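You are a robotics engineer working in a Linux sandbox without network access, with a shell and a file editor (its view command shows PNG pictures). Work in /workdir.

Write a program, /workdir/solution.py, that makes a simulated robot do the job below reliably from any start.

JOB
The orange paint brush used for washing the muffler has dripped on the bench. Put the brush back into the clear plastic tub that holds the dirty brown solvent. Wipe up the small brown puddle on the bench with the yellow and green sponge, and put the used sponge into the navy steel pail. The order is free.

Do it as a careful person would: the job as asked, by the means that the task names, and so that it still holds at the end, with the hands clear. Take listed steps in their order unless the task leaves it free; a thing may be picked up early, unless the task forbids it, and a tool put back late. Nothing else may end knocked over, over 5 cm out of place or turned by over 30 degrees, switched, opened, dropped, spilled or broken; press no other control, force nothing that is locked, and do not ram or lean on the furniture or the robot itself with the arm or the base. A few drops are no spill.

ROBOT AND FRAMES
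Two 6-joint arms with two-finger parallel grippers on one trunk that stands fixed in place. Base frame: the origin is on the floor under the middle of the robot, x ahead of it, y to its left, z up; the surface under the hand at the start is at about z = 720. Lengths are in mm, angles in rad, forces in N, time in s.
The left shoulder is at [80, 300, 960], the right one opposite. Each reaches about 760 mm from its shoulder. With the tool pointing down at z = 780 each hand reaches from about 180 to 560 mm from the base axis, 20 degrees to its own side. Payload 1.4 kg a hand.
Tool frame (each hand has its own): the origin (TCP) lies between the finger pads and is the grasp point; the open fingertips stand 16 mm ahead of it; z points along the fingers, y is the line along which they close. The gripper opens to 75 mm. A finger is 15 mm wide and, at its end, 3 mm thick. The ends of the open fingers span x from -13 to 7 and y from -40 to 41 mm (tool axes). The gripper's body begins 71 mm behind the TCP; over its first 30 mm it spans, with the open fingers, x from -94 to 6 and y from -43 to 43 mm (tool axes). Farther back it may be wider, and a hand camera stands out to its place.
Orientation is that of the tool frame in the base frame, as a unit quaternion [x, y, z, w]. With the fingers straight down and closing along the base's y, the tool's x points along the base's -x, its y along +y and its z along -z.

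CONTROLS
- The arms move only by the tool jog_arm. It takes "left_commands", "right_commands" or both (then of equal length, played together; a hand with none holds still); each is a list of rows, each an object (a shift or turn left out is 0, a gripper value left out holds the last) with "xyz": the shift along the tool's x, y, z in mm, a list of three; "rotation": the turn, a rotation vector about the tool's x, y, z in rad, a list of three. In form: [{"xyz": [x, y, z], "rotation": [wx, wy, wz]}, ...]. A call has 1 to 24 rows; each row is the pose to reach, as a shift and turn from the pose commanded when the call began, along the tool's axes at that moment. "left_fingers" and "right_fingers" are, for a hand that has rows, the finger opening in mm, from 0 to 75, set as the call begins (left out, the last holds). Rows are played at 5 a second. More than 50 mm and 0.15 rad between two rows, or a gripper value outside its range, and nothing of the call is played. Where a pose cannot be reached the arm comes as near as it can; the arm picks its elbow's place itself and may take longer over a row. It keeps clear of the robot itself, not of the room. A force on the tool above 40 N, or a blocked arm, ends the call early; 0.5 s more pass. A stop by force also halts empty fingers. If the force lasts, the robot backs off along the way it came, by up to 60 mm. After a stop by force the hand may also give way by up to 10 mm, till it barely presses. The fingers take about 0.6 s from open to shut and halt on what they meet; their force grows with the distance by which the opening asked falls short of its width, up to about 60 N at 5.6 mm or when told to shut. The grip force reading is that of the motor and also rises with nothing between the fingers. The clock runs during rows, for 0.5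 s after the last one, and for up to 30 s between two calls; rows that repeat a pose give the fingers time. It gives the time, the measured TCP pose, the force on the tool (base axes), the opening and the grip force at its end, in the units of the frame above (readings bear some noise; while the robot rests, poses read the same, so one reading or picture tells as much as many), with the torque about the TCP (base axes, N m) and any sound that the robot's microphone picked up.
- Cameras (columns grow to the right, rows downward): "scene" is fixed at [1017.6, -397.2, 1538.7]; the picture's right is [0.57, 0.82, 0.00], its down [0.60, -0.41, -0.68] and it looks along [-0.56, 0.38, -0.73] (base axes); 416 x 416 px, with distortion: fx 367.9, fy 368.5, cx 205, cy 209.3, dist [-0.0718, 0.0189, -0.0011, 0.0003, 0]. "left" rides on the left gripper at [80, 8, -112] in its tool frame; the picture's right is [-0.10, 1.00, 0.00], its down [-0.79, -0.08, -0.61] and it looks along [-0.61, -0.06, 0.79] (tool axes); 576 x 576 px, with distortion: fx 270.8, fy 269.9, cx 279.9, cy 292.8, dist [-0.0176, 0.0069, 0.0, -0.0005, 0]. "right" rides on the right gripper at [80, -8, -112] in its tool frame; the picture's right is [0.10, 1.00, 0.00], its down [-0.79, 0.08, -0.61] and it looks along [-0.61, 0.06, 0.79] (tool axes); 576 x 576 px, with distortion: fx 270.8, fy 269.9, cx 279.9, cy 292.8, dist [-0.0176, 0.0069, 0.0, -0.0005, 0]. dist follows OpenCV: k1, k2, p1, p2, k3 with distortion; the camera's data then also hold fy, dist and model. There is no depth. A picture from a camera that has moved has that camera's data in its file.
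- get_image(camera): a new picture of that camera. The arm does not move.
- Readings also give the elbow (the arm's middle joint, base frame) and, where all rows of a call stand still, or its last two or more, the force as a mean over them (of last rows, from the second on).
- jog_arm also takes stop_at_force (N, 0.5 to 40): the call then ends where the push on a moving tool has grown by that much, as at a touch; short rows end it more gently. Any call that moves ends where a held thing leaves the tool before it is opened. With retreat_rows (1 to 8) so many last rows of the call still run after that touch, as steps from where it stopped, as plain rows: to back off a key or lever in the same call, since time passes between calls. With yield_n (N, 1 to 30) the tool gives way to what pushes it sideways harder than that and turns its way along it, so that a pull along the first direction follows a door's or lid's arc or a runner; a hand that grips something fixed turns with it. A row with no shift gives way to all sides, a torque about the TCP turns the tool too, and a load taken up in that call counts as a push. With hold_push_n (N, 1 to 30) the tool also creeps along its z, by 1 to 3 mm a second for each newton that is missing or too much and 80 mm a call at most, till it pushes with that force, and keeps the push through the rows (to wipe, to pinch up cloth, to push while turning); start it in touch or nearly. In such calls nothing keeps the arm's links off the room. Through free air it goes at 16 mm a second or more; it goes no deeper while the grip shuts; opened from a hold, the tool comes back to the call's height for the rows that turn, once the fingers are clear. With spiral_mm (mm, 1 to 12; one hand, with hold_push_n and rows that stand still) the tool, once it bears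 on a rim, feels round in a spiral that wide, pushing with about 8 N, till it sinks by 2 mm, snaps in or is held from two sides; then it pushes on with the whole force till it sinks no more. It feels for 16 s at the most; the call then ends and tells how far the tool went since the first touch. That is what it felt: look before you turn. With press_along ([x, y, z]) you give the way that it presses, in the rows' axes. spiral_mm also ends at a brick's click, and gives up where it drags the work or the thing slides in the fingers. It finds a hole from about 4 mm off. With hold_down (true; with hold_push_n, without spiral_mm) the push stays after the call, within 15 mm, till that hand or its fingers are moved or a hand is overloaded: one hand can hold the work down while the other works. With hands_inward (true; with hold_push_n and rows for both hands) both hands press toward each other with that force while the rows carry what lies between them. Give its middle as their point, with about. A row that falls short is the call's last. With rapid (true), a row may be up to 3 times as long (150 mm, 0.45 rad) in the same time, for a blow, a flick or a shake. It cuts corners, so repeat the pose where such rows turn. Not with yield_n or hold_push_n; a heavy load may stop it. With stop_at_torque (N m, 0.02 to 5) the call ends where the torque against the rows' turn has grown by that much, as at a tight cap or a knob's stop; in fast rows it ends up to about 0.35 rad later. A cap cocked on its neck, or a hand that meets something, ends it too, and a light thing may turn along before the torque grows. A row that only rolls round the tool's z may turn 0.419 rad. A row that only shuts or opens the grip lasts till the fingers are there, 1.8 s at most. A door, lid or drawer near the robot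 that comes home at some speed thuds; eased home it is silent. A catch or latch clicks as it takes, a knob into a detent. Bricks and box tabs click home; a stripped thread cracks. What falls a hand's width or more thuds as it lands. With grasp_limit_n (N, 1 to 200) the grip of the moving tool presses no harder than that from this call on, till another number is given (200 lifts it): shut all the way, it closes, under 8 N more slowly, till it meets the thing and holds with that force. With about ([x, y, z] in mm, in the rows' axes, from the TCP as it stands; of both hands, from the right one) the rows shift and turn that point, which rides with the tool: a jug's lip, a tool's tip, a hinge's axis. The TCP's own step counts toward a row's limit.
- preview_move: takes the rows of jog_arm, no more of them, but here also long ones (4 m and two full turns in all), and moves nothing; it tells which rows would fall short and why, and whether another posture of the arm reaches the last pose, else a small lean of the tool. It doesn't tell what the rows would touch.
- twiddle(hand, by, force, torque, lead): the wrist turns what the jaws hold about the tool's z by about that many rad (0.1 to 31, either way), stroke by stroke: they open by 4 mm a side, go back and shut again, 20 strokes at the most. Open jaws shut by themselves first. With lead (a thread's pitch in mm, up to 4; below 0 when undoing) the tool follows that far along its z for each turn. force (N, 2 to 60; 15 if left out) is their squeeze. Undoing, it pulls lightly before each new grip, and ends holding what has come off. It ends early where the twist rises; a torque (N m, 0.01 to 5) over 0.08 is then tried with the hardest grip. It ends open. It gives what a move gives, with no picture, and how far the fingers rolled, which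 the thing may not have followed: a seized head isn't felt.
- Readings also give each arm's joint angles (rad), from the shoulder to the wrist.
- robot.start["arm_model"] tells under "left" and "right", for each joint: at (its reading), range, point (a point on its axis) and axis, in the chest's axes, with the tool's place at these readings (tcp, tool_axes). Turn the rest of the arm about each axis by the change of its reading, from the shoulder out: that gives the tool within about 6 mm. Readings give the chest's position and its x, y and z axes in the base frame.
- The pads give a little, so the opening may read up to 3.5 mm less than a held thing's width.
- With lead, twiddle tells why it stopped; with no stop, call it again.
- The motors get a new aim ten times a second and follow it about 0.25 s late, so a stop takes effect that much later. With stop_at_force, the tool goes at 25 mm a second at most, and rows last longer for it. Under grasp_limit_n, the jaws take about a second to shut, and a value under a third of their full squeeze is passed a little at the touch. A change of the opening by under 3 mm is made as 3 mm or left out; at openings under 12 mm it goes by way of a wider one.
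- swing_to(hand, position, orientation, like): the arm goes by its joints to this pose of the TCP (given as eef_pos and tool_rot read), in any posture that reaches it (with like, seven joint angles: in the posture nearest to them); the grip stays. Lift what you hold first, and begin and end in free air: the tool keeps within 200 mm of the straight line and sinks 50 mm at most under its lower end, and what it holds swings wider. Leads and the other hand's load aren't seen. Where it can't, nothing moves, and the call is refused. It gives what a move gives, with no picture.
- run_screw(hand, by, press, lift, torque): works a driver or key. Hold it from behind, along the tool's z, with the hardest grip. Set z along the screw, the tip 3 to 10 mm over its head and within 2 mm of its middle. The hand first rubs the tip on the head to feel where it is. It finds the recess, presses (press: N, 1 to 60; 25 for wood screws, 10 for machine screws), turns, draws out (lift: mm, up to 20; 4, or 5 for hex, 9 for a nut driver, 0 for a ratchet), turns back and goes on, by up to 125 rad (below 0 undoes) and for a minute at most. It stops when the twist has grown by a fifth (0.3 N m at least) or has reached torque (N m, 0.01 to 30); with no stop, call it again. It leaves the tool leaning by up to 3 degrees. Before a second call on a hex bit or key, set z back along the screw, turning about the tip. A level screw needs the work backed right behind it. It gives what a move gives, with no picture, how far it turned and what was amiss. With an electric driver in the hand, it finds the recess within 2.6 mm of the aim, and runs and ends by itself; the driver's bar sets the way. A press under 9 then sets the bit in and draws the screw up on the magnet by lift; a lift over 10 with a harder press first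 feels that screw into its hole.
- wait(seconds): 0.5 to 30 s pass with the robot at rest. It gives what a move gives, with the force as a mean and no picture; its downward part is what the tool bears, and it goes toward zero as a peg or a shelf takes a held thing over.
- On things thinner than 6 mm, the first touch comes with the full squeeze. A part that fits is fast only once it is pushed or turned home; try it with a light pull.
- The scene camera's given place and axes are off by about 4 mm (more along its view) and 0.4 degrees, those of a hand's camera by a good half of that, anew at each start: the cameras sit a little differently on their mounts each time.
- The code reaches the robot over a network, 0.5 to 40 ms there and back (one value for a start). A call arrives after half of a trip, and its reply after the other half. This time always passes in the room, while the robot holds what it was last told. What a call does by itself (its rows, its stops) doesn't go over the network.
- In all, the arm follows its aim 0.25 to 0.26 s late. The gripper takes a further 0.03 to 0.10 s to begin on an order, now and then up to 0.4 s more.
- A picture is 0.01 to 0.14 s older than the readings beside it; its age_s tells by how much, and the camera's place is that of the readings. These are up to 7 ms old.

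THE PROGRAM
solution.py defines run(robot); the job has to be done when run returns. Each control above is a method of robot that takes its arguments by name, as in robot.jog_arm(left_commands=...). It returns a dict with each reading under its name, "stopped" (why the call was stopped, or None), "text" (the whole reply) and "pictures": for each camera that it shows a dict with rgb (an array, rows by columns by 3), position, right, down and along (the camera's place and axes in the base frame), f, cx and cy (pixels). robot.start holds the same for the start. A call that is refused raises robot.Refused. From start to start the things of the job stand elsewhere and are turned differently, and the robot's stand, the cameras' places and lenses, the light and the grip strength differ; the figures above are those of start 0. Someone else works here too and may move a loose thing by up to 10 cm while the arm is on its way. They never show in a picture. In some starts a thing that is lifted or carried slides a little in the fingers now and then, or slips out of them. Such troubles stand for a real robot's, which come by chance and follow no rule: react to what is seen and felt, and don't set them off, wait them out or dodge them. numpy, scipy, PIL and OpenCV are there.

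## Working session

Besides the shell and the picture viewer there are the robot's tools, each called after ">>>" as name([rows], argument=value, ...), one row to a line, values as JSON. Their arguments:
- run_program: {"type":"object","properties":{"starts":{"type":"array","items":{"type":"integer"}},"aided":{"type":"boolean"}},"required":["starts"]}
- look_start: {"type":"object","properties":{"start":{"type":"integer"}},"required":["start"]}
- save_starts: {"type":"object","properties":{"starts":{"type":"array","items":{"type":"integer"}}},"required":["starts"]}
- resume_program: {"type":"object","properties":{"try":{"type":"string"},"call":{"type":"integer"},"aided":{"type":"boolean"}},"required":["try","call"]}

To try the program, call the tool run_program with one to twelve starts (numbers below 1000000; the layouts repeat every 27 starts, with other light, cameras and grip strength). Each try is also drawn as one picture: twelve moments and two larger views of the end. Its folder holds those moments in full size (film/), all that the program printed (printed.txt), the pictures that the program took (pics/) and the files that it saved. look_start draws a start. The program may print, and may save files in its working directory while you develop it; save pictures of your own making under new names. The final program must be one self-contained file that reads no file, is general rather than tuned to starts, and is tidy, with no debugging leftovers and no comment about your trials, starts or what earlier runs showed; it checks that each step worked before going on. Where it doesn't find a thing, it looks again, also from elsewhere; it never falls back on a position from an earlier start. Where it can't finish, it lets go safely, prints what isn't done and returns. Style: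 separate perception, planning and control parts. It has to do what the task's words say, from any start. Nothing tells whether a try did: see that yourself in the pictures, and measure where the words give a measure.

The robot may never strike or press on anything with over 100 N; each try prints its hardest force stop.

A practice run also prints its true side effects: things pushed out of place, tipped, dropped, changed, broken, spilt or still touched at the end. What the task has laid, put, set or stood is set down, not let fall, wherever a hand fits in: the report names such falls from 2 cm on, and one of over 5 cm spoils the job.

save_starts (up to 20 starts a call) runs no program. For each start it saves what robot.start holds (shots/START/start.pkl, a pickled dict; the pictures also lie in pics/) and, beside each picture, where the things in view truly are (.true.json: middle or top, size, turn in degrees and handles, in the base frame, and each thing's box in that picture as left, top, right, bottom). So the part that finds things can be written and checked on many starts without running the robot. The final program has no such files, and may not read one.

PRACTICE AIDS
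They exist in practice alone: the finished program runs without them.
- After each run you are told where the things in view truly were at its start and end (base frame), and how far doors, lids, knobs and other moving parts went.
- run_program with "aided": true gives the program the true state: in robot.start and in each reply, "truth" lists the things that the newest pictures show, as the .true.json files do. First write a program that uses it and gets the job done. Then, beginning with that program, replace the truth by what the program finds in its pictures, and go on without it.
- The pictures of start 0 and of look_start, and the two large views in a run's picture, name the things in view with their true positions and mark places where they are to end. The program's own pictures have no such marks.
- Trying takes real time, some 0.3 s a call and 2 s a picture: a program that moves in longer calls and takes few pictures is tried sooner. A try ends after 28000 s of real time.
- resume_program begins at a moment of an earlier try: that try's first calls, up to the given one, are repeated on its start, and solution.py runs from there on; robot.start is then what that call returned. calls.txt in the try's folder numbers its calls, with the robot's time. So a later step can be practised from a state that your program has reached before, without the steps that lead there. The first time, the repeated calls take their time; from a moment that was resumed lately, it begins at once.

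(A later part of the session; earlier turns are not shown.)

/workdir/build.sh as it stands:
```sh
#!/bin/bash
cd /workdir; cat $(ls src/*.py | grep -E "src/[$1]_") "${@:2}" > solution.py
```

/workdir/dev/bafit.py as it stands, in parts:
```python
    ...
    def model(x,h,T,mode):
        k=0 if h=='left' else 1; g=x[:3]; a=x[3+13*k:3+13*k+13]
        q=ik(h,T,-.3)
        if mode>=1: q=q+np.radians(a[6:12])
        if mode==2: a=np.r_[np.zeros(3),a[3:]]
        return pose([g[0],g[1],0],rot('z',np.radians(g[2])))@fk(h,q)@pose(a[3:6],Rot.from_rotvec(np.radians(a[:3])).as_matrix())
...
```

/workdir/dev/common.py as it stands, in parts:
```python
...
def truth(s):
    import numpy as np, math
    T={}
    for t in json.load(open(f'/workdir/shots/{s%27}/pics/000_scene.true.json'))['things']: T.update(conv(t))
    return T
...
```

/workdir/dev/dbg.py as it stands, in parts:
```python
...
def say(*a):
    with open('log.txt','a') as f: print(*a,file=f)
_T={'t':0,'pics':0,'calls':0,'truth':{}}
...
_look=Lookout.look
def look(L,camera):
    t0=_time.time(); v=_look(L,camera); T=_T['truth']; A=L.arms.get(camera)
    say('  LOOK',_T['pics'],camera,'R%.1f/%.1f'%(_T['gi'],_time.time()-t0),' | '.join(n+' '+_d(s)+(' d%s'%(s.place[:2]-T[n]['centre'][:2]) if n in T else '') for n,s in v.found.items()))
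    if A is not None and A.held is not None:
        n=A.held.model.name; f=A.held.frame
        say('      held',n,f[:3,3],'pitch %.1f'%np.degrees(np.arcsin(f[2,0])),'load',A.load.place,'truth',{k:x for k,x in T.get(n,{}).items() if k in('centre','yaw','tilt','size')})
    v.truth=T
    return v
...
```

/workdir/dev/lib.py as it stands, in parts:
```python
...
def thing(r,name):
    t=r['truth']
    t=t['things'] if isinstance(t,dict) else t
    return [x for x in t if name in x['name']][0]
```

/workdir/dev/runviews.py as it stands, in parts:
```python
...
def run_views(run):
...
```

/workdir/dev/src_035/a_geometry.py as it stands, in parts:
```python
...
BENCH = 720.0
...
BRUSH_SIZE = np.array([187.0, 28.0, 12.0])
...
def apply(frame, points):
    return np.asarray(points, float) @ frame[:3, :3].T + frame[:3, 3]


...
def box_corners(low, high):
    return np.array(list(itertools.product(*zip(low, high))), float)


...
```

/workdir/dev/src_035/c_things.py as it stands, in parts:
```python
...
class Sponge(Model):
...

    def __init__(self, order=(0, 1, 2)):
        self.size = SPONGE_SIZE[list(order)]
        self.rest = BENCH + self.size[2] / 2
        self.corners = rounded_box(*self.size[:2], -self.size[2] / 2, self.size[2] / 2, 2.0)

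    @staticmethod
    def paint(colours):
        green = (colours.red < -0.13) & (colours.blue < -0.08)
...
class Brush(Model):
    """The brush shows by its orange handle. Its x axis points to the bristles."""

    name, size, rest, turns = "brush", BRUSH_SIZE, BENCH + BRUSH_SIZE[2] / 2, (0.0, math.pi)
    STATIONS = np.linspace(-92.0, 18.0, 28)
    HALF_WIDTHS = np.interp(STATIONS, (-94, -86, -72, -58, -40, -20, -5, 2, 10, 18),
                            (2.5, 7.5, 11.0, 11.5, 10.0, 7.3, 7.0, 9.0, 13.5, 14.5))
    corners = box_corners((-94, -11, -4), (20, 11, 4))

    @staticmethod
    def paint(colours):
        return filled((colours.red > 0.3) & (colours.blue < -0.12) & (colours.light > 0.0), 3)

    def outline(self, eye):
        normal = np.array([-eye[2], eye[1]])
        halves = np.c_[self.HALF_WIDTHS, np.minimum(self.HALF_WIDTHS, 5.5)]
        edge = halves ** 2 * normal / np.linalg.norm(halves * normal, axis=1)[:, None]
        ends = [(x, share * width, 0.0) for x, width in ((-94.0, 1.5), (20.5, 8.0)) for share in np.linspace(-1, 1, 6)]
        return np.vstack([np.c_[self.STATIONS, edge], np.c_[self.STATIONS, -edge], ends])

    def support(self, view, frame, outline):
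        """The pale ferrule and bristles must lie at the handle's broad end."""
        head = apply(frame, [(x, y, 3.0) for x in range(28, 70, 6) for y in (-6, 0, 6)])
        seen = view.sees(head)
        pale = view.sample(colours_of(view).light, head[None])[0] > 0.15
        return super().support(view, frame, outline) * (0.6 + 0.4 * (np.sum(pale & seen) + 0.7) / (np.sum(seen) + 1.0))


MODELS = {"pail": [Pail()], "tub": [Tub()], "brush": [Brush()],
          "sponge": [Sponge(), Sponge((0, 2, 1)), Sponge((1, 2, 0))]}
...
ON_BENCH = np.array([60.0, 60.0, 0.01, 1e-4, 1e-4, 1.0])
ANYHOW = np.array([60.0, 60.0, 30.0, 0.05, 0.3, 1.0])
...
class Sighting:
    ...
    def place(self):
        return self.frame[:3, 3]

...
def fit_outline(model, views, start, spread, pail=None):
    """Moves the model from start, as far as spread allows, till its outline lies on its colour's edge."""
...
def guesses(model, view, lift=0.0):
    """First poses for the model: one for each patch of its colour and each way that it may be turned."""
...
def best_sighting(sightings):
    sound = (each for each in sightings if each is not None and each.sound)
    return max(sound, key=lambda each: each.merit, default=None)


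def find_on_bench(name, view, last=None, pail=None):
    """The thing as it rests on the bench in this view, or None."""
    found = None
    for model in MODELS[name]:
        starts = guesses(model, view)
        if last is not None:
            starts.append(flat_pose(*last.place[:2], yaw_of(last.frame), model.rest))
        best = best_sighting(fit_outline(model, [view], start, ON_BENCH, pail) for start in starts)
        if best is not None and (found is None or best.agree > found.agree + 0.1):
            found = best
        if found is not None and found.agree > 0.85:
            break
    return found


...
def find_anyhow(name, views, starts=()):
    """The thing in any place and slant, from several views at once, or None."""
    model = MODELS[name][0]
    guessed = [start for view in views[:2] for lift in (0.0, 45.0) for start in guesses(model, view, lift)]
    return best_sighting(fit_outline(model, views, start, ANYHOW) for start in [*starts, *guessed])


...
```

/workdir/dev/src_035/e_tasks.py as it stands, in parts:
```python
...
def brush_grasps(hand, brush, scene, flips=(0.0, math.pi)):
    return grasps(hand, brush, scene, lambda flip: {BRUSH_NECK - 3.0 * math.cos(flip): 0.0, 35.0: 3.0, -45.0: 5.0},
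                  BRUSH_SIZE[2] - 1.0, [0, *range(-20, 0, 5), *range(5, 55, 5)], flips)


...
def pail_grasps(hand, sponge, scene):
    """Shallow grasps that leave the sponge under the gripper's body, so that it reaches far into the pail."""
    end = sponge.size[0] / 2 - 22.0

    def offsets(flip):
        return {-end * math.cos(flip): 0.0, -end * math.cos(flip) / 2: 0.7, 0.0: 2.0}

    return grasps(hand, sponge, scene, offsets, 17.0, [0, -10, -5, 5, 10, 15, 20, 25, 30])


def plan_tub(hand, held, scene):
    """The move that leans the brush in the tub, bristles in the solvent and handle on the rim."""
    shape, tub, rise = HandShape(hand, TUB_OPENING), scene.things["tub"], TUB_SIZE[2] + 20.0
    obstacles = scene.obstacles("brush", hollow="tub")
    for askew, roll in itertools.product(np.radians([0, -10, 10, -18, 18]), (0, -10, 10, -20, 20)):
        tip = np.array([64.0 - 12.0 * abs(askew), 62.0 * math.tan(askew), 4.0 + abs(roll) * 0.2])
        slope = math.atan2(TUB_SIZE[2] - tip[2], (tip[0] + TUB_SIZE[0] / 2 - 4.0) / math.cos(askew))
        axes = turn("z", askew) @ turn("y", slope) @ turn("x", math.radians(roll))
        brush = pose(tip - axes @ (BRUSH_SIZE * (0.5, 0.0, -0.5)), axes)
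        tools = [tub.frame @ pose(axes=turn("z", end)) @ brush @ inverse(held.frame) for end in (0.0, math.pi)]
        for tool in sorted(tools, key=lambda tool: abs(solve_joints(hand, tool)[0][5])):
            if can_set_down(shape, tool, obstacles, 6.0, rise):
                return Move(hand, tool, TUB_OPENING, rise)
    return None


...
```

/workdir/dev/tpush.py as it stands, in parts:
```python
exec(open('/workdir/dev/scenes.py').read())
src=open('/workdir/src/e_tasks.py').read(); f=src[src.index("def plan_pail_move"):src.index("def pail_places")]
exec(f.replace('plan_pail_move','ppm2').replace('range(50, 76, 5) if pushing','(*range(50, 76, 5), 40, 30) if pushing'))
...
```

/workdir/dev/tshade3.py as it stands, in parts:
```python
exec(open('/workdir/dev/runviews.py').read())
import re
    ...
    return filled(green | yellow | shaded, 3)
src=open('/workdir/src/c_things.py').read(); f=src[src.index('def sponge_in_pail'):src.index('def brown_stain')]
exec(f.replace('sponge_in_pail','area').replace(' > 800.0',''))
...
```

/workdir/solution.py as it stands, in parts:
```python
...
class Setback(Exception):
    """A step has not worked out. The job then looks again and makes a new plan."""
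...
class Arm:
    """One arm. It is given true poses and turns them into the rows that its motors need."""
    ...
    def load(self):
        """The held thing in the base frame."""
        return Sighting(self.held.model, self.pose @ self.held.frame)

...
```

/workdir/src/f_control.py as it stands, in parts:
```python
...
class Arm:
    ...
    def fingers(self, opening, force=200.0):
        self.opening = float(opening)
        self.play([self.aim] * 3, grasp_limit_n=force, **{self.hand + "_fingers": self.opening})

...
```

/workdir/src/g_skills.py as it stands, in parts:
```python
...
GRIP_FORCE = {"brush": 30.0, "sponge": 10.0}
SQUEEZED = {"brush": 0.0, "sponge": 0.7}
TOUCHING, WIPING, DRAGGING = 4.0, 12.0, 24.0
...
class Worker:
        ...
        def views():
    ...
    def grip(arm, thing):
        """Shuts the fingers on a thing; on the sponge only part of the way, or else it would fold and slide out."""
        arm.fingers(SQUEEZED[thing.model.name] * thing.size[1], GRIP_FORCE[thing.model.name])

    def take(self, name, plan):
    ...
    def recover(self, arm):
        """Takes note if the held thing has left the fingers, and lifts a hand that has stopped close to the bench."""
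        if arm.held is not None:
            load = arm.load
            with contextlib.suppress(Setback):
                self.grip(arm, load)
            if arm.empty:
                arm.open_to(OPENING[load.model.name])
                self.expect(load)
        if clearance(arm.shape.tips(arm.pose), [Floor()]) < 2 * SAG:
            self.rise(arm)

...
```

```bash
cd /workdir && for s in 16223 16207 16212; do echo == $s; grep -B2 -A4 "stopped in row" runs/036_start$s/log.txt | grep -v "^<<\|LOOK" | cut -c1-260; done
```

```text
== 16223
    r t155.4 __enter__>lowered>follow>slide n5 R2.8 pos [438.8 -27.5 765.8] err [0.9 3.3 6.9] F [-4.7, -3.0, 1.1] w 74.9 g 0.0  
    r t156.5 __enter__>lowered>follow>slide n3 R2.9 pos [439.7 -27.4 751.5] err [1.7 3.9 7.4] F [-0.7, 0.0, 1.3] w 74.9 g 0.1  
    r t160.6 g>take>grip>fingers n3 R9.2 pos [438.2 -30.4 749.7] err [0. 0. 0.] F [-1.0, -0.8, 0.4] w 42.0 g 6.5 stopped in row 3 (right hand): the held thing left the tool; the commanded pose is now the measured one 
    r t162.3 __exit__>lowered>nudge>slide n6 R4.2 pos [435.3 -33.2 783. ] err [ -2.9  -2.9 -10. ] F [-5.5, -4.0, -1.9] w 41.6 g 6.1  
>> take sponge t162
  plan sponge ('right', array([438.9, -28. , 755. ]), 'lean 0', 'cost 0.0') 0.0s
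    r t164.0 close_in>close_in>open_to>fingers n3 R4.2 pos [435.5 -32.7 783.1] err [-2.7 -2.3 -9.9] F [-0.2, 0.6, 1.0] w 74.9 g 0.0  
    r t165.2 close_in>close_in>travel>swing n3 R2.0 pos [436.9 -30.6 825.8] err [ -2.   -2.5 -11.2] F [0.1, -1.6, -2.3] w 74.9 g 0.0  
--
    r t204.8 __enter__>lowered>follow>slide n4 R2.1 pos [440.1 -26.2 773.2] err [0.9 3.3 6.3] F [0.1, 1.1, 1.8] w 74.9 g 0.2  
    r t205.9 __enter__>lowered>follow>slide n3 R1.8 pos [440.2 -26.5 758.1] err [0.7 4.6 6.4] F [-0.3, 0.0, 1.2] w 74.9 g 0.0  
    r t209.4 g>take>grip>fingers n3 R8.7 pos [440.1 -28.8 754.1] err [0. 0. 0.] F [-0.2, -0.8, 0.2] w 42.0 g 5.0 stopped in row 2 (right hand): the held thing left the tool; the commanded pose is now the measured one 
    r t211.1 __exit__>lowered>nudge>slide n6 R4.1 pos [437.4 -31.3 789.4] err [ -2.6  -2.5 -10.6] F [-0.2, 1.0, -2.3] w 41.6 g 4.0  
>> take sponge t211
  plan sponge ('right', array([440.4, -27.8, 755. ]), 'lean 0', 'cost 0.0') 0.0s
    r t212.5 close_in>close_in>open_to>fingers n3 R2.8 pos [437.7 -31.5 789.6] err [ -2.4  -2.7 -10.4] F [-0.3, 0.5, -2.8] w 74.9 g 0.0  
    r t213.6 close_in>close_in>travel>swing n3 R1.0 pos [438.3 -31.3 827.5] err [-2.  -3.5 -9.5] F [-0.2, 0.0, -2.3] w 74.9 g 0.0  
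--
    r t217.7 __enter__>lowered>follow>slide n4 R2.3 pos [439.6 -32.7 774.9] err [2.  2.4 6.6] F [-0.9, -0.6, 2.0] w 74.9 g 0.2  
    r t219.1 __enter__>lowered>follow>slide n4 R3.4 pos [438.1 -34.1 754.6] err [2.2 2.4 6.2] F [-0.4, 0.2, 1.9] w 74.9 g 0.2  
    r t221.5 g>take>grip>fingers n3 R6.7 pos [437.8 -35.1 752.7] err [0. 0. 0.] F [1.6, 2.5, 1.3] w 47.6 g 4.1 stopped in row 1 (right hand): the held thing left the tool; the commanded pose is now the measured one 
    r t223.2 __exit__>lowered>nudge>slide n6 R5.0 pos [434.2 -38.3 786.4] err [ -3.6  -3.2 -10.6] F [0.8, -0.1, -1.6] w 47.2 g 3.3  
>> take sponge t223
  plan sponge ('right', array([437.9, -34.2, 758. ]), 'lean 0', 'cost 0.0') 0.0s
    r t224.5 close_in>close_in>open_to>fingers n3 R3.2 pos [434.4 -38.  787.1] err [-3.4 -2.9 -9.9] F [0.1, -0.6, -1.6] w 74.9 g 0.0  
    r t225.6 close_in>close_in>travel>swing n3 R1.4 pos [436.8 -36.4 834.3] err [-1.1 -2.2 -5.7] F [-0.4, 0.4, -1.6] w 74.9 g 0.0  
--
    r t231.3 __enter__>lowered>follow>slide n4 R2.9 pos [434.6 -39.4 758.1] err [1.2 2.6 7.4] F [-1.3, 1.4, 1.4] w 74.9 g 0.1  
    r t234.2 g>take>grip>fingers n3 R7.7 pos [434.1 -40.4 754.9] err [0.7 1.6 4.3] F [-1.9, -1.2, 2.1] w 48.3 g 3.4  
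    r t235.9 __exit__>lowered>nudge>slide n6 R5.0 pos [429.7 -44.3 780.8] err [0. 0. 0.] F [-0.1, -0.3, -0.7] w 47.9 g 3.3 stopped in row 5 (right hand): the held thing left the tool; the commanded pose is now the measured one 
    r t237.0 _exp>recover>grip>fingers n3 R2.7 pos [429.6 -44.3 780.9] err [-0.1 -0.   0.1] F [0.1, -0.3, -1.2] w 47.9 g 3.2  
>> take sponge t237
== 16207
    r t110.6 __enter__>lowered>follow>slide n3 R2.2 pos [341.6   5.  751.2] err [0.6 2.5 6.4] F [-1.4, -1.7, 2.1] w 74.9 g 0.1  
    r t114.2 g>take>grip>fingers n3 R10.6 pos [341.5   4.1 751.1] err [0.6 1.6 6.3] F [-2.2, -2.4, 3.1] w 42.5 g 7.0  
    r t116.0 __exit__>lowered>nudge>slide n6 R5.9 pos [338.6  -0.  786.1] err [0. 0. 0.] F [-1.4, 0.1, -1.3] w 42.1 g 5.6 stopped in row 6 (right hand): the held thing left the tool; the commanded pose is now the measured one 
    r t117.1 _exp>recover>grip>fingers n3 R2.8 pos [338.5   0.2 785.7] err [-0.1  0.2 -0.4] F [-0.4, 0.3, -1.0] w 42.1 g 5.7  
>> take sponge t117
== 16212
    r t114.6 __enter__>lowered>follow>slide n3 R3.3 pos [402.1   9.6 750.9] err [2.3 1.4 7.3] F [-0.2, 0.3, 2.1] w 74.8 g 0.0  
    r t117.6 g>take>grip>fingers n3 R10.1 pos [400.7   7.7 748.9] err [ 0.9 -0.5  5.3] F [-6.1, -6.8, 2.9] w 43.5 g 6.5  
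    r t119.6 __exit__>lowered>nudge>slide n6 R7.6 pos [399.    5.1 784.4] err [0. 0. 0.] F [0.4, -1.3, -0.8] w 42.8 g 5.3 stopped in row 6 (right hand): the held thing left the tool; the commanded pose is now the measured one 
    r t120.7 _exp>recover>grip>fingers n3 R3.5 pos [398.9   5.1 784.4] err [-0.1  0.   0. ] F [0.8, -0.5, -0.6] w 42.8 g 6.4  
>> take sponge t121
```

```bash
cd /workdir && python3 - <<'E'
def sub(p,old,new,n=1):
    s=open(p).read(); assert s.count(old)==n,(p,old,s.count(old)); open(p,'w').write(s.replace(old,new))
g='src/g_skills.py'
sub(g,'"sponge": 0.7}','"sponge": 0.65}')
sub(g,'''        arm.fingers(SQUEEZED[thing.model.name] * thing.size[1], GRIP_FORCE[thing.model.name])
''','''        with contextlib.suppress(Setback):
            arm.fingers(SQUEEZED[thing.model.name] * thing.size[1], GRIP_FORCE[thing.model.name])
''')
sub(g,'''            with contextlib.suppress(Setback):
                self.grip(arm, load)
''','''            self.grip(arm, load)
''')
e='src/e_tasks.py'
sub(e,'offsets, 17.0, [0','offsets, 20.0, [0')
sub(e,'BRUSH_SIZE[2] - 1.0, [0','brush.size[2] - 1.0, [0')
sub(e,'(BRUSH_SIZE * (0.5, 0.0, -0.5))','(held.size * (0.5, 0.0, -0.5))')
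c='src/c_things.py'
sub(c,'''    """The brush shows by its orange handle. Its x axis points to the bristles."""

    name, size, rest, turns = "brush", BRUSH_SIZE, BENCH + BRUSH_SIZE[2] / 2, (0.0, math.pi)
''','''    """The brush shows by its orange handle. Its x axis points to the bristles; it lies flat or on its edge."""

    name, turns = "brush", (0.0, math.pi)
''')
sub(c,'''    corners = box_corners((-94, -11, -4), (20, 11, 4))
''','''
    def __init__(self, order=(0, 1, 2)):
        self.order = list(order)
        self.size = BRUSH_SIZE[self.order]
        self.rest = BENCH + self.size[2] / 2
        self.corners = box_corners((-94, -11, -4), (20, 11, 4))[:, self.order]
''')
sub(c,'normal = np.array([-eye[2], eye[1]])','normal = eye[self.order[:0:-1]] * (-1, 1)')
sub(c,'np.c_[self.STATIONS, -edge], ends])','np.c_[self.STATIONS, -edge], ends])[:, self.order]')
sub(c,'head = apply(frame, [(x, y, 3.0) for x in range(28, 70, 6) for y in (-6, 0, 6)])','head = apply(frame, np.array([(x, y, 3.0) for x in range(28, 70, 6) for y in (-6, 0, 6)])[:, self.order])')
sub(c,'"brush": [Brush()],','"brush": [Brush(), Brush((0, 2, 1))],')
sub(c,'''    model = MODELS[name][0]
    guessed = [start for view in views[:2] for lift in (0.0, 45.0) for start in guesses(model, view, lift)]
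    return best_sighting(fit_outline(model, views, start, ANYHOW) for start in [*starts, *guessed])
''','''    for model in MODELS[name]:
        guessed = [start for view in views[:2] for lift in (0.0, 45.0) for start in guesses(model, view, lift)]
        found = best_sighting(fit_outline(model, views, start, ANYHOW) for start in [*starts, *guessed])
        if found is not None:
            return found
    return None
''')
sub(c,'normal = eye[self.order[:0:-1]] * (-1, 1)','''_, beside, above = eye[self.order]
        normal = np.array([-above, beside])''')
E
cat dev/runviews.py; cat dev/tfirm.py
```

```text
import sys; sys.path.insert(0,'/workdir/dev'); from data import *; exec(load('abcde'))
np.set_printoptions(precision=2,suppress=True,linewidth=200)
def run_views(run):
    d=glob.glob(f'/workdir/runs/{run.replace("_","_start")}')[0]
    fs=sorted(glob.glob(d+'/pics/*.png'),key=lambda f:int(f.split('/')[-1].split('_')[0])); D=pickle.load(open(d+'/views.pkl','rb')); V=[]
    for i,x in enumerate(D):
        f=fs[i] if i>2 else [g for g in fs[:3] if x['camera'] in g.split('/')[-1]][0]
        v=View.__new__(View); v.__dict__.update(x); v.rgb=np.ascontiguousarray(cv2.imread(f)[...,::-1]); v.open=np.unpackbits(x['open']).reshape(v.rgb.shape[:2]); v.colours=None; v.masks={}
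        v.found={n:Sighting(MODELS[n][0],f) for n,f in v.found.items()}
        V.append(v)
    return V
def checks(run):
    d=glob.glob(f'/workdir/runs/{run.replace("_","_start")}')[0]; out=[]; L=[]
    import re
    for l in open(d+'/log.txt'):
        m=re.match(r'\s+LOOK (\d+) (left|right)',l)
        if m: L.append(int(m[1])+2)
        if l.startswith('>> wipe_puddle'): L=[]
        if '= puddle_remains' in l and 'None' not in l: out.append((L,l.split()[-1]))
    return out
def survey_things(V):
    T={}
    for v in V[:9]:
        if v.camera!='scene': T.update(v.found)
    return T
def puddle_of(V):
    class B: margin=staticmethod(lambda p:np.where((p[:,0]>330)&(p[:,0]<650)&(np.abs(p[:,1])<200),9.,-9.))
    return find_puddle(V[:9],list(survey_things(V).values()),B)
import sys; sys.path.insert(0,'/workdir/dev'); from data import *; exec(load('abcdef'))
np.set_printoptions(precision=0,suppress=True,linewidth=200)
for s in eval(sys.argv[1]):
    V,D=views(s,globals())
    W=[v for v in V if v.tag in('scene','homeL','homeR','l0','l1','l2','r0','r1','r2')]
    L=Lookout.__new__(Lookout); L.scene=Scene(); L.arms={}; L.views=W; L.review()
    print(s,'lost',L.scene.lost,' '.join('%s d%.0f e%.1f'%(n,np.linalg.norm(t.place[:2]-W[-1].T[n][:2,3]),t.error) for n,t in L.scene.things.items()),flush=True)
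```

```bash
cd /workdir && cat > dev/tedge.py <<'E'
exec(open('/workdir/dev/runviews.py').read())
def each(v):
    out=[]
    for m in MODELS['brush']:
        b=max((f for f in (fit_outline(m,[v],s,ON_BENCH) for s in guesses(m,v)) if f is not None),key=lambda f:f.merit,default=None)
        out.append(b)
    return out
def d(b,T): return 'None' if b is None else 'a%.2f s%.2f e%.1f d%s'%(b.agree,b.seen,b.error,np.round(b.place[:2]-T[:2]))
if sys.argv[1]=='edge':
    V=run_views('035_16223')
    for i in list(range(17,45))+[328,335,344,353]:
        v=V[i+2]; T=np.array(v.truth.get('brush',{}).get('centre',[0,0,0.])); f=find_on_bench('brush',v)
        print(i,v.camera,[d(b,T) for b in each(v)],f and MODELS['brush'].index(f.model),f and f.firm)
    f=find_anyhow('brush',V[20:23]); print(f and (MODELS['brush'].index(f.model),f.agree,f.place))
else:
    for r in sys.argv[1:]:
        V=run_views(r); n=0; bad=[]
        for i,v in enumerate(V):
            f=find_on_bench('brush',v)
            if f is not None:
                n+=1
                if f.model is not MODELS['brush'][0]: bad.append((i-2,v.camera,'F' if f.firm else '-','brush' in v.found,[d(b,f.place) for b in each(v)]))
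        print(r,n,*bad,sep='\n   ' if bad else ' ',flush=True)
E
OMP_NUM_THREADS=1 python3 dev/tedge.py edge > /tmp/e1.txt 2>&1 & cd /workdir; OMP_NUM_THREADS=1 python3 dev/tedge.py $(ls -d runs/03[134]* | sed 's/runs\///; s/_start/_/') > /tmp/e2.txt 2>&1; wait; cat /tmp/e1.txt /tmp/e2.txt
```

```text
17 scene ['a0.50 s1.00 e13.4 d[-23.  -6.]', 'a0.38 s1.00 e13.7 d[-7. -7.]'] None None
18 left ['a0.45 s1.00 e2.5 d[ 2. -5.]', 'a0.94 s1.00 e2.1 d[-1. -6.]'] 1 True
19 left ['a0.58 s1.00 e3.1 d[ 3. -0.]', 'a0.97 s1.00 e2.2 d[-3. -2.]'] 1 True
20 left ['a0.32 s1.00 e2.7 d[-2. -7.]', 'a0.94 s1.00 e1.9 d[-2. -7.]'] 1 True
21 left ['a0.43 s1.00 e7.5 d[ 3. -9.]', 'a0.94 s1.00 e4.0 d[-3. -1.]'] 1 False
22 left ['a0.65 s1.00 e3.3 d[1. 1.]', 'a0.96 s1.00 e2.7 d[-2. -1.]'] 1 True
23 left ['a0.78 s1.00 e3.8 d[ 4. -4.]', 'a0.94 s1.00 e3.3 d[-0. -5.]'] 1 True
24 left ['a0.29 s1.00 e3.0 d[  2. -13.]', 'a0.87 s1.00 e2.7 d[-3. -3.]'] 1 True
25 scene ['a0.50 s1.00 e17.3 d[-21.  -9.]', 'a0.37 s1.00 e15.8 d[-8. -6.]'] None None
26 left ['a0.25 s1.00 e2.6 d[  3. -14.]', 'a0.82 s1.00 e2.1 d[-4. -2.]'] 1 True
27 scene ['a0.33 s0.49 e26.6 d[-41. -16.]', 'a0.26 s0.60 e14.0 d[-42.  74.]'] None None
28 scene ['a0.26 s0.54 e27.8 d[-39. -15.]', 'a0.19 s0.54 e27.0 d[-32. -15.]'] None None
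29 left ['a0.43 s1.00 e2.6 d[ 2. -6.]', 'a0.94 s1.00 e2.0 d[-3. -3.]'] 1 True
30 left ['a0.49 s1.00 e3.0 d[ 3. -2.]', 'a0.96 s1.00 e2.2 d[-3. -2.]'] 1 True
31 left ['a0.30 s1.00 e2.7 d[-2. -9.]', 'a0.92 s1.00 e2.0 d[-3. -5.]'] 1 True
32 left ['a0.44 s1.00 e8.3 d[ 3. -9.]', 'a0.94 s1.00 e4.2 d[-3. -1.]'] 1 False
33 left ['a0.61 s1.00 e3.2 d[1. 1.]', 'a0.97 s1.00 e2.8 d[-2. -1.]'] 1 True
34 left ['a0.76 s1.00 e3.7 d[ 4. -5.]', 'a0.94 s1.00 e3.2 d[-0. -5.]'] 1 True
35 left ['a0.29 s1.00 e3.3 d[  2. -15.]', 'a0.86 s1.00 e3.0 d[-3. -3.]'] 1 True
36 scene ['a0.50 s1.00 e13.1 d[-27.  -8.]', 'a0.37 s1.00 e13.1 d[-9. -8.]'] None None
37 left ['None', 'a0.82 s1.00 e3.2 d[-3. -5.]'] 1 True
38 scene ['a0.29 s0.53 e27.3 d[-45. -13.]', 'a0.26 s0.47 e22.4 d[-38. -17.]'] None None
39 scene ['None', 'a0.28 s0.57 e14.3 d[-48.  72.]'] None None
40 left ['a0.43 s1.00 e2.6 d[ 2. -7.]', 'a0.95 s1.00 e2.1 d[-3. -5.]'] 1 True
41 left ['a0.54 s1.00 e3.1 d[ 2. -2.]', 'a0.97 s1.00 e2.3 d[-3. -2.]'] 1 True
42 left ['a0.31 s1.00 e2.7 d[ -3. -10.]', 'a0.92 s1.00 e2.0 d[-3. -6.]'] 1 True
43 left ['a0.40 s1.00 e8.5 d[ 2. -9.]', 'a0.94 s1.00 e5.2 d[-2. -5.]'] 1 False
44 left ['a0.67 s1.00 e3.2 d[0. 1.]', 'a0.97 s1.00 e2.7 d[-3. -1.]'] 1 True
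328 right ['None', 'None'] None None
335 right ['None', 'None'] None None
344 right ['None', 'None'] None None
353 right ['None', 'None'] None None
(1, 0.9006791533050441, array([476.76,  45.87, 732.93]))
031_5401 27
031_5404 11
031_5405 14
031_5410
   28
   (-2, 'scene', '-', True, ['a0.96 s1.00 e9.0 d[-5. -7.]', 'a0.96 s1.00 e8.9 d[0. 0.]'])
   (53, 'scene', '-', False, ['a0.73 s1.00 e6.7 d[-5. -3.]', 'a0.76 s1.00 e6.4 d[0. 0.]'])
   (58, 'scene', '-', False, ['a0.74 s1.00 e6.8 d[-5. -3.]', 'a0.80 s1.00 e6.5 d[0. 0.]'])
031_5414 23
031_5421
   29
   (58, 'scene', '-', False, ['a0.69 s1.00 e6.8 d[ 0. -7.]', 'a0.79 s1.00 e6.2 d[0. 0.]'])
   (59, 'scene', '-', False, ['a0.68 s1.00 e6.8 d[-1. -7.]', 'a0.76 s1.00 e6.1 d[0. 0.]'])
   (63, 'scene', '-', False, ['a0.76 s1.00 e6.2 d[-1. -6.]', 'a0.81 s1.00 e5.9 d[0. 0.]'])
   (67, 'scene', '-', False, ['a0.76 s1.00 e6.3 d[-1. -6.]', 'a0.81 s1.00 e5.9 d[0. 0.]'])
   (69, 'scene', '-', False, ['a0.72 s1.00 e6.6 d[ 1. -7.]', 'a0.80 s1.00 e6.2 d[0. 0.]'])
   (70, 'scene', '-', False, ['a0.73 s1.00 e6.3 d[ 0. -7.]', 'a0.80 s1.00 e6.1 d[0. 0.]'])
031_5423 17
033_10800 9
033_10803 15
033_10807 16
033_10808
   37
   (67, 'scene', '-', False, ['a0.81 s1.00 e9.7 d[-63.  48.]', 'a0.90 s1.00 e7.5 d[0. 0.]'])
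033_10809 21
033_10811
   17
   (60, 'scene', '-', False, ['a0.67 s1.00 e8.1 d[-6.  7.]', 'a0.77 s1.00 e7.5 d[0. 0.]'])
   (61, 'scene', '-', False, ['a0.66 s1.00 e8.5 d[-8.  7.]', 'a0.76 s1.00 e7.7 d[0. 0.]'])
033_10812 13
033_10815
   27
   (49, 'scene', '-', False, ['a0.76 s1.00 e7.5 d[-16.  -7.]', 'a0.81 s1.00 e7.3 d[0. 0.]'])
   (50, 'scene', '-', False, ['a0.73 s1.00 e7.1 d[-8.  0.]', 'a0.82 s1.00 e7.1 d[0. 0.]'])
   (54, 'scene', '-', False, ['a0.74 s1.00 e7.6 d[-73. -51.]', 'a0.80 s1.00 e7.4 d[0. 0.]'])
   (55, 'scene', '-', False, ['a0.69 s1.00 e7.0 d[-66. -43.]', 'a0.81 s1.00 e7.5 d[0. 0.]'])
033_10816 5
033_10817 15
034_10803 30
034_10818 7
034_10820 18
034_10822 7
034_10824 9
034_10825
   14
   (16, 'scene', '-', False, ['a0.99 s0.66 e7.0 d[-4.  2.]', 'a0.97 s0.71 e7.4 d[0. 0.]'])
034_13501 20
034_13503 32
034_13504
   18
   (41, 'scene', '-', False, ['a0.76 s1.00 e9.5 d[-80. -10.]', 'a0.79 s1.00 e8.2 d[0. 0.]'])
   (42, 'scene', '-', False, ['a0.76 s1.00 e12.3 d[-73.  -9.]', 'a0.79 s1.00 e8.2 d[0. 0.]'])
034_13510 13
034_13513 13
034_13514 30
```

```bash
cd /workdir && python3 - <<'E'
s=open('dev/dbg.py').read()
if 'CAP' not in s:
    s=s.replace("    t0=_time.time(); v=_look(L,camera);","    if _T['pics']>170: raise RuntimeError('CAP')\n    t0=_time.time(); v=_look(L,camera);")
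open('dev/dbg.py','w').write(s)
E
cat > dev/exp_drop.py <<'E'


_swing=Arm.swing
def _drop_swing(A,waypoints):
    who=[f.name for f in traceback.extract_stack()]
    key='brush' if 'lean_brush' in who else 'sponge' if 'wipe' in who else None
    rng=_T.setdefault('rng',np.random.default_rng(int(abs(A.robot.start['pictures']['scene']['position'][0])*1000)))
    if A.held is not None and key and key not in _T.setdefault('dropped',[]) and _T['inject']:
        _T['dropped'].append(key); share=rng.uniform(.35,1.) if key=='brush' else rng.uniform(.2,.9)
        cut=waypoints[:max(1,int(len(waypoints)*share))]
        _swing(A,cut); held=A.held
        A.reading=A.robot.jog_arm(**{A.hand+'_commands':[{}]*3,A.hand+'_fingers':75.0}); A.opening=75.0
        print('DROP',key,'%.2f'%share,A.load.place); say('DROP',key,share,A.load.place)
        raise Setback('injected drop')
    _swing(A,waypoints)
Arm.swing=_drop_swing
_T['inject']=True
E
./build.sh a-h dev/dbg.py; python3 dev/unused.py solution.py | head
```

```text
unused arg edged colours
unused arg support frame
unused attr truth
long [2244, 2258, 2261, 2293, 2298, 2308, 2310] lines 2310
```

>>> run_program(starts=[16223,16204], aided=true)

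```text
start 16223: the program ran to its end; ended at 395 s after 210 calls; force stops 1, the hardest at 40 N; side effects: none; picture: runs/037_start16223/film.png
truly, at the start (base frame, mm): orange paint brush middle [471.0, -197.0, 726.0], turned 57.0 degrees; clear plastic tub middle [482.0, 211.0, 749.0], turned -65.0 degrees; sponge middle [679.0, 8.0, 736.0]; navy steel pail middle [766.0, -256.0, 795.0], turned -80.0 degrees; chrome heat shield middle [775.0, 185.0, 728.0], turned -76.0 degrees
truly, at the end (base frame, mm): orange paint brush middle [464.0, 199.0, 761.0], turned 26.0 degrees; clear plastic tub middle [482.0, 211.0, 749.0], turned -65.0 degrees; sponge middle [745.0, -264.0, 756.0]; navy steel pail middle [758.0, -261.0, 795.0], turned -75.0 degrees
t395 real902 pics62 [('the left arm stopped: stopped in row 5 (left hand): the held thing lef', 1), ('the left arm stopped: stopped in row 6 (left hand): the force on the t', 1)]

start 16204: the program ran to its end; ended at 372 s after 205 calls; force stops 0; side effects: none; picture: runs/037_start16204/film.png
truly, at the start (base frame, mm): orange paint brush middle [463.0, -213.0, 726.0], turned 127.0 degrees; clear plastic tub middle [511.0, 185.0, 749.0], turned 110.0 degrees; sponge middle [685.0, 56.0, 736.0]; navy steel pail middle [785.0, -157.0, 795.0], turned 175.0 degrees; chrome heat shield middle [775.0, 235.0, 728.0], turned -76.0 degrees
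truly, at the end (base frame, mm): orange paint brush middle [493.0, 177.0, 760.0], turned 20.0 degrees; clear plastic tub middle [511.0, 185.0, 749.0], turned 110.0 degrees; sponge middle [754.0, -148.0, 740.0]; navy steel pail middle [774.0, -166.0, 795.0], turned -179.0 degrees
t372 real892 pics55
```

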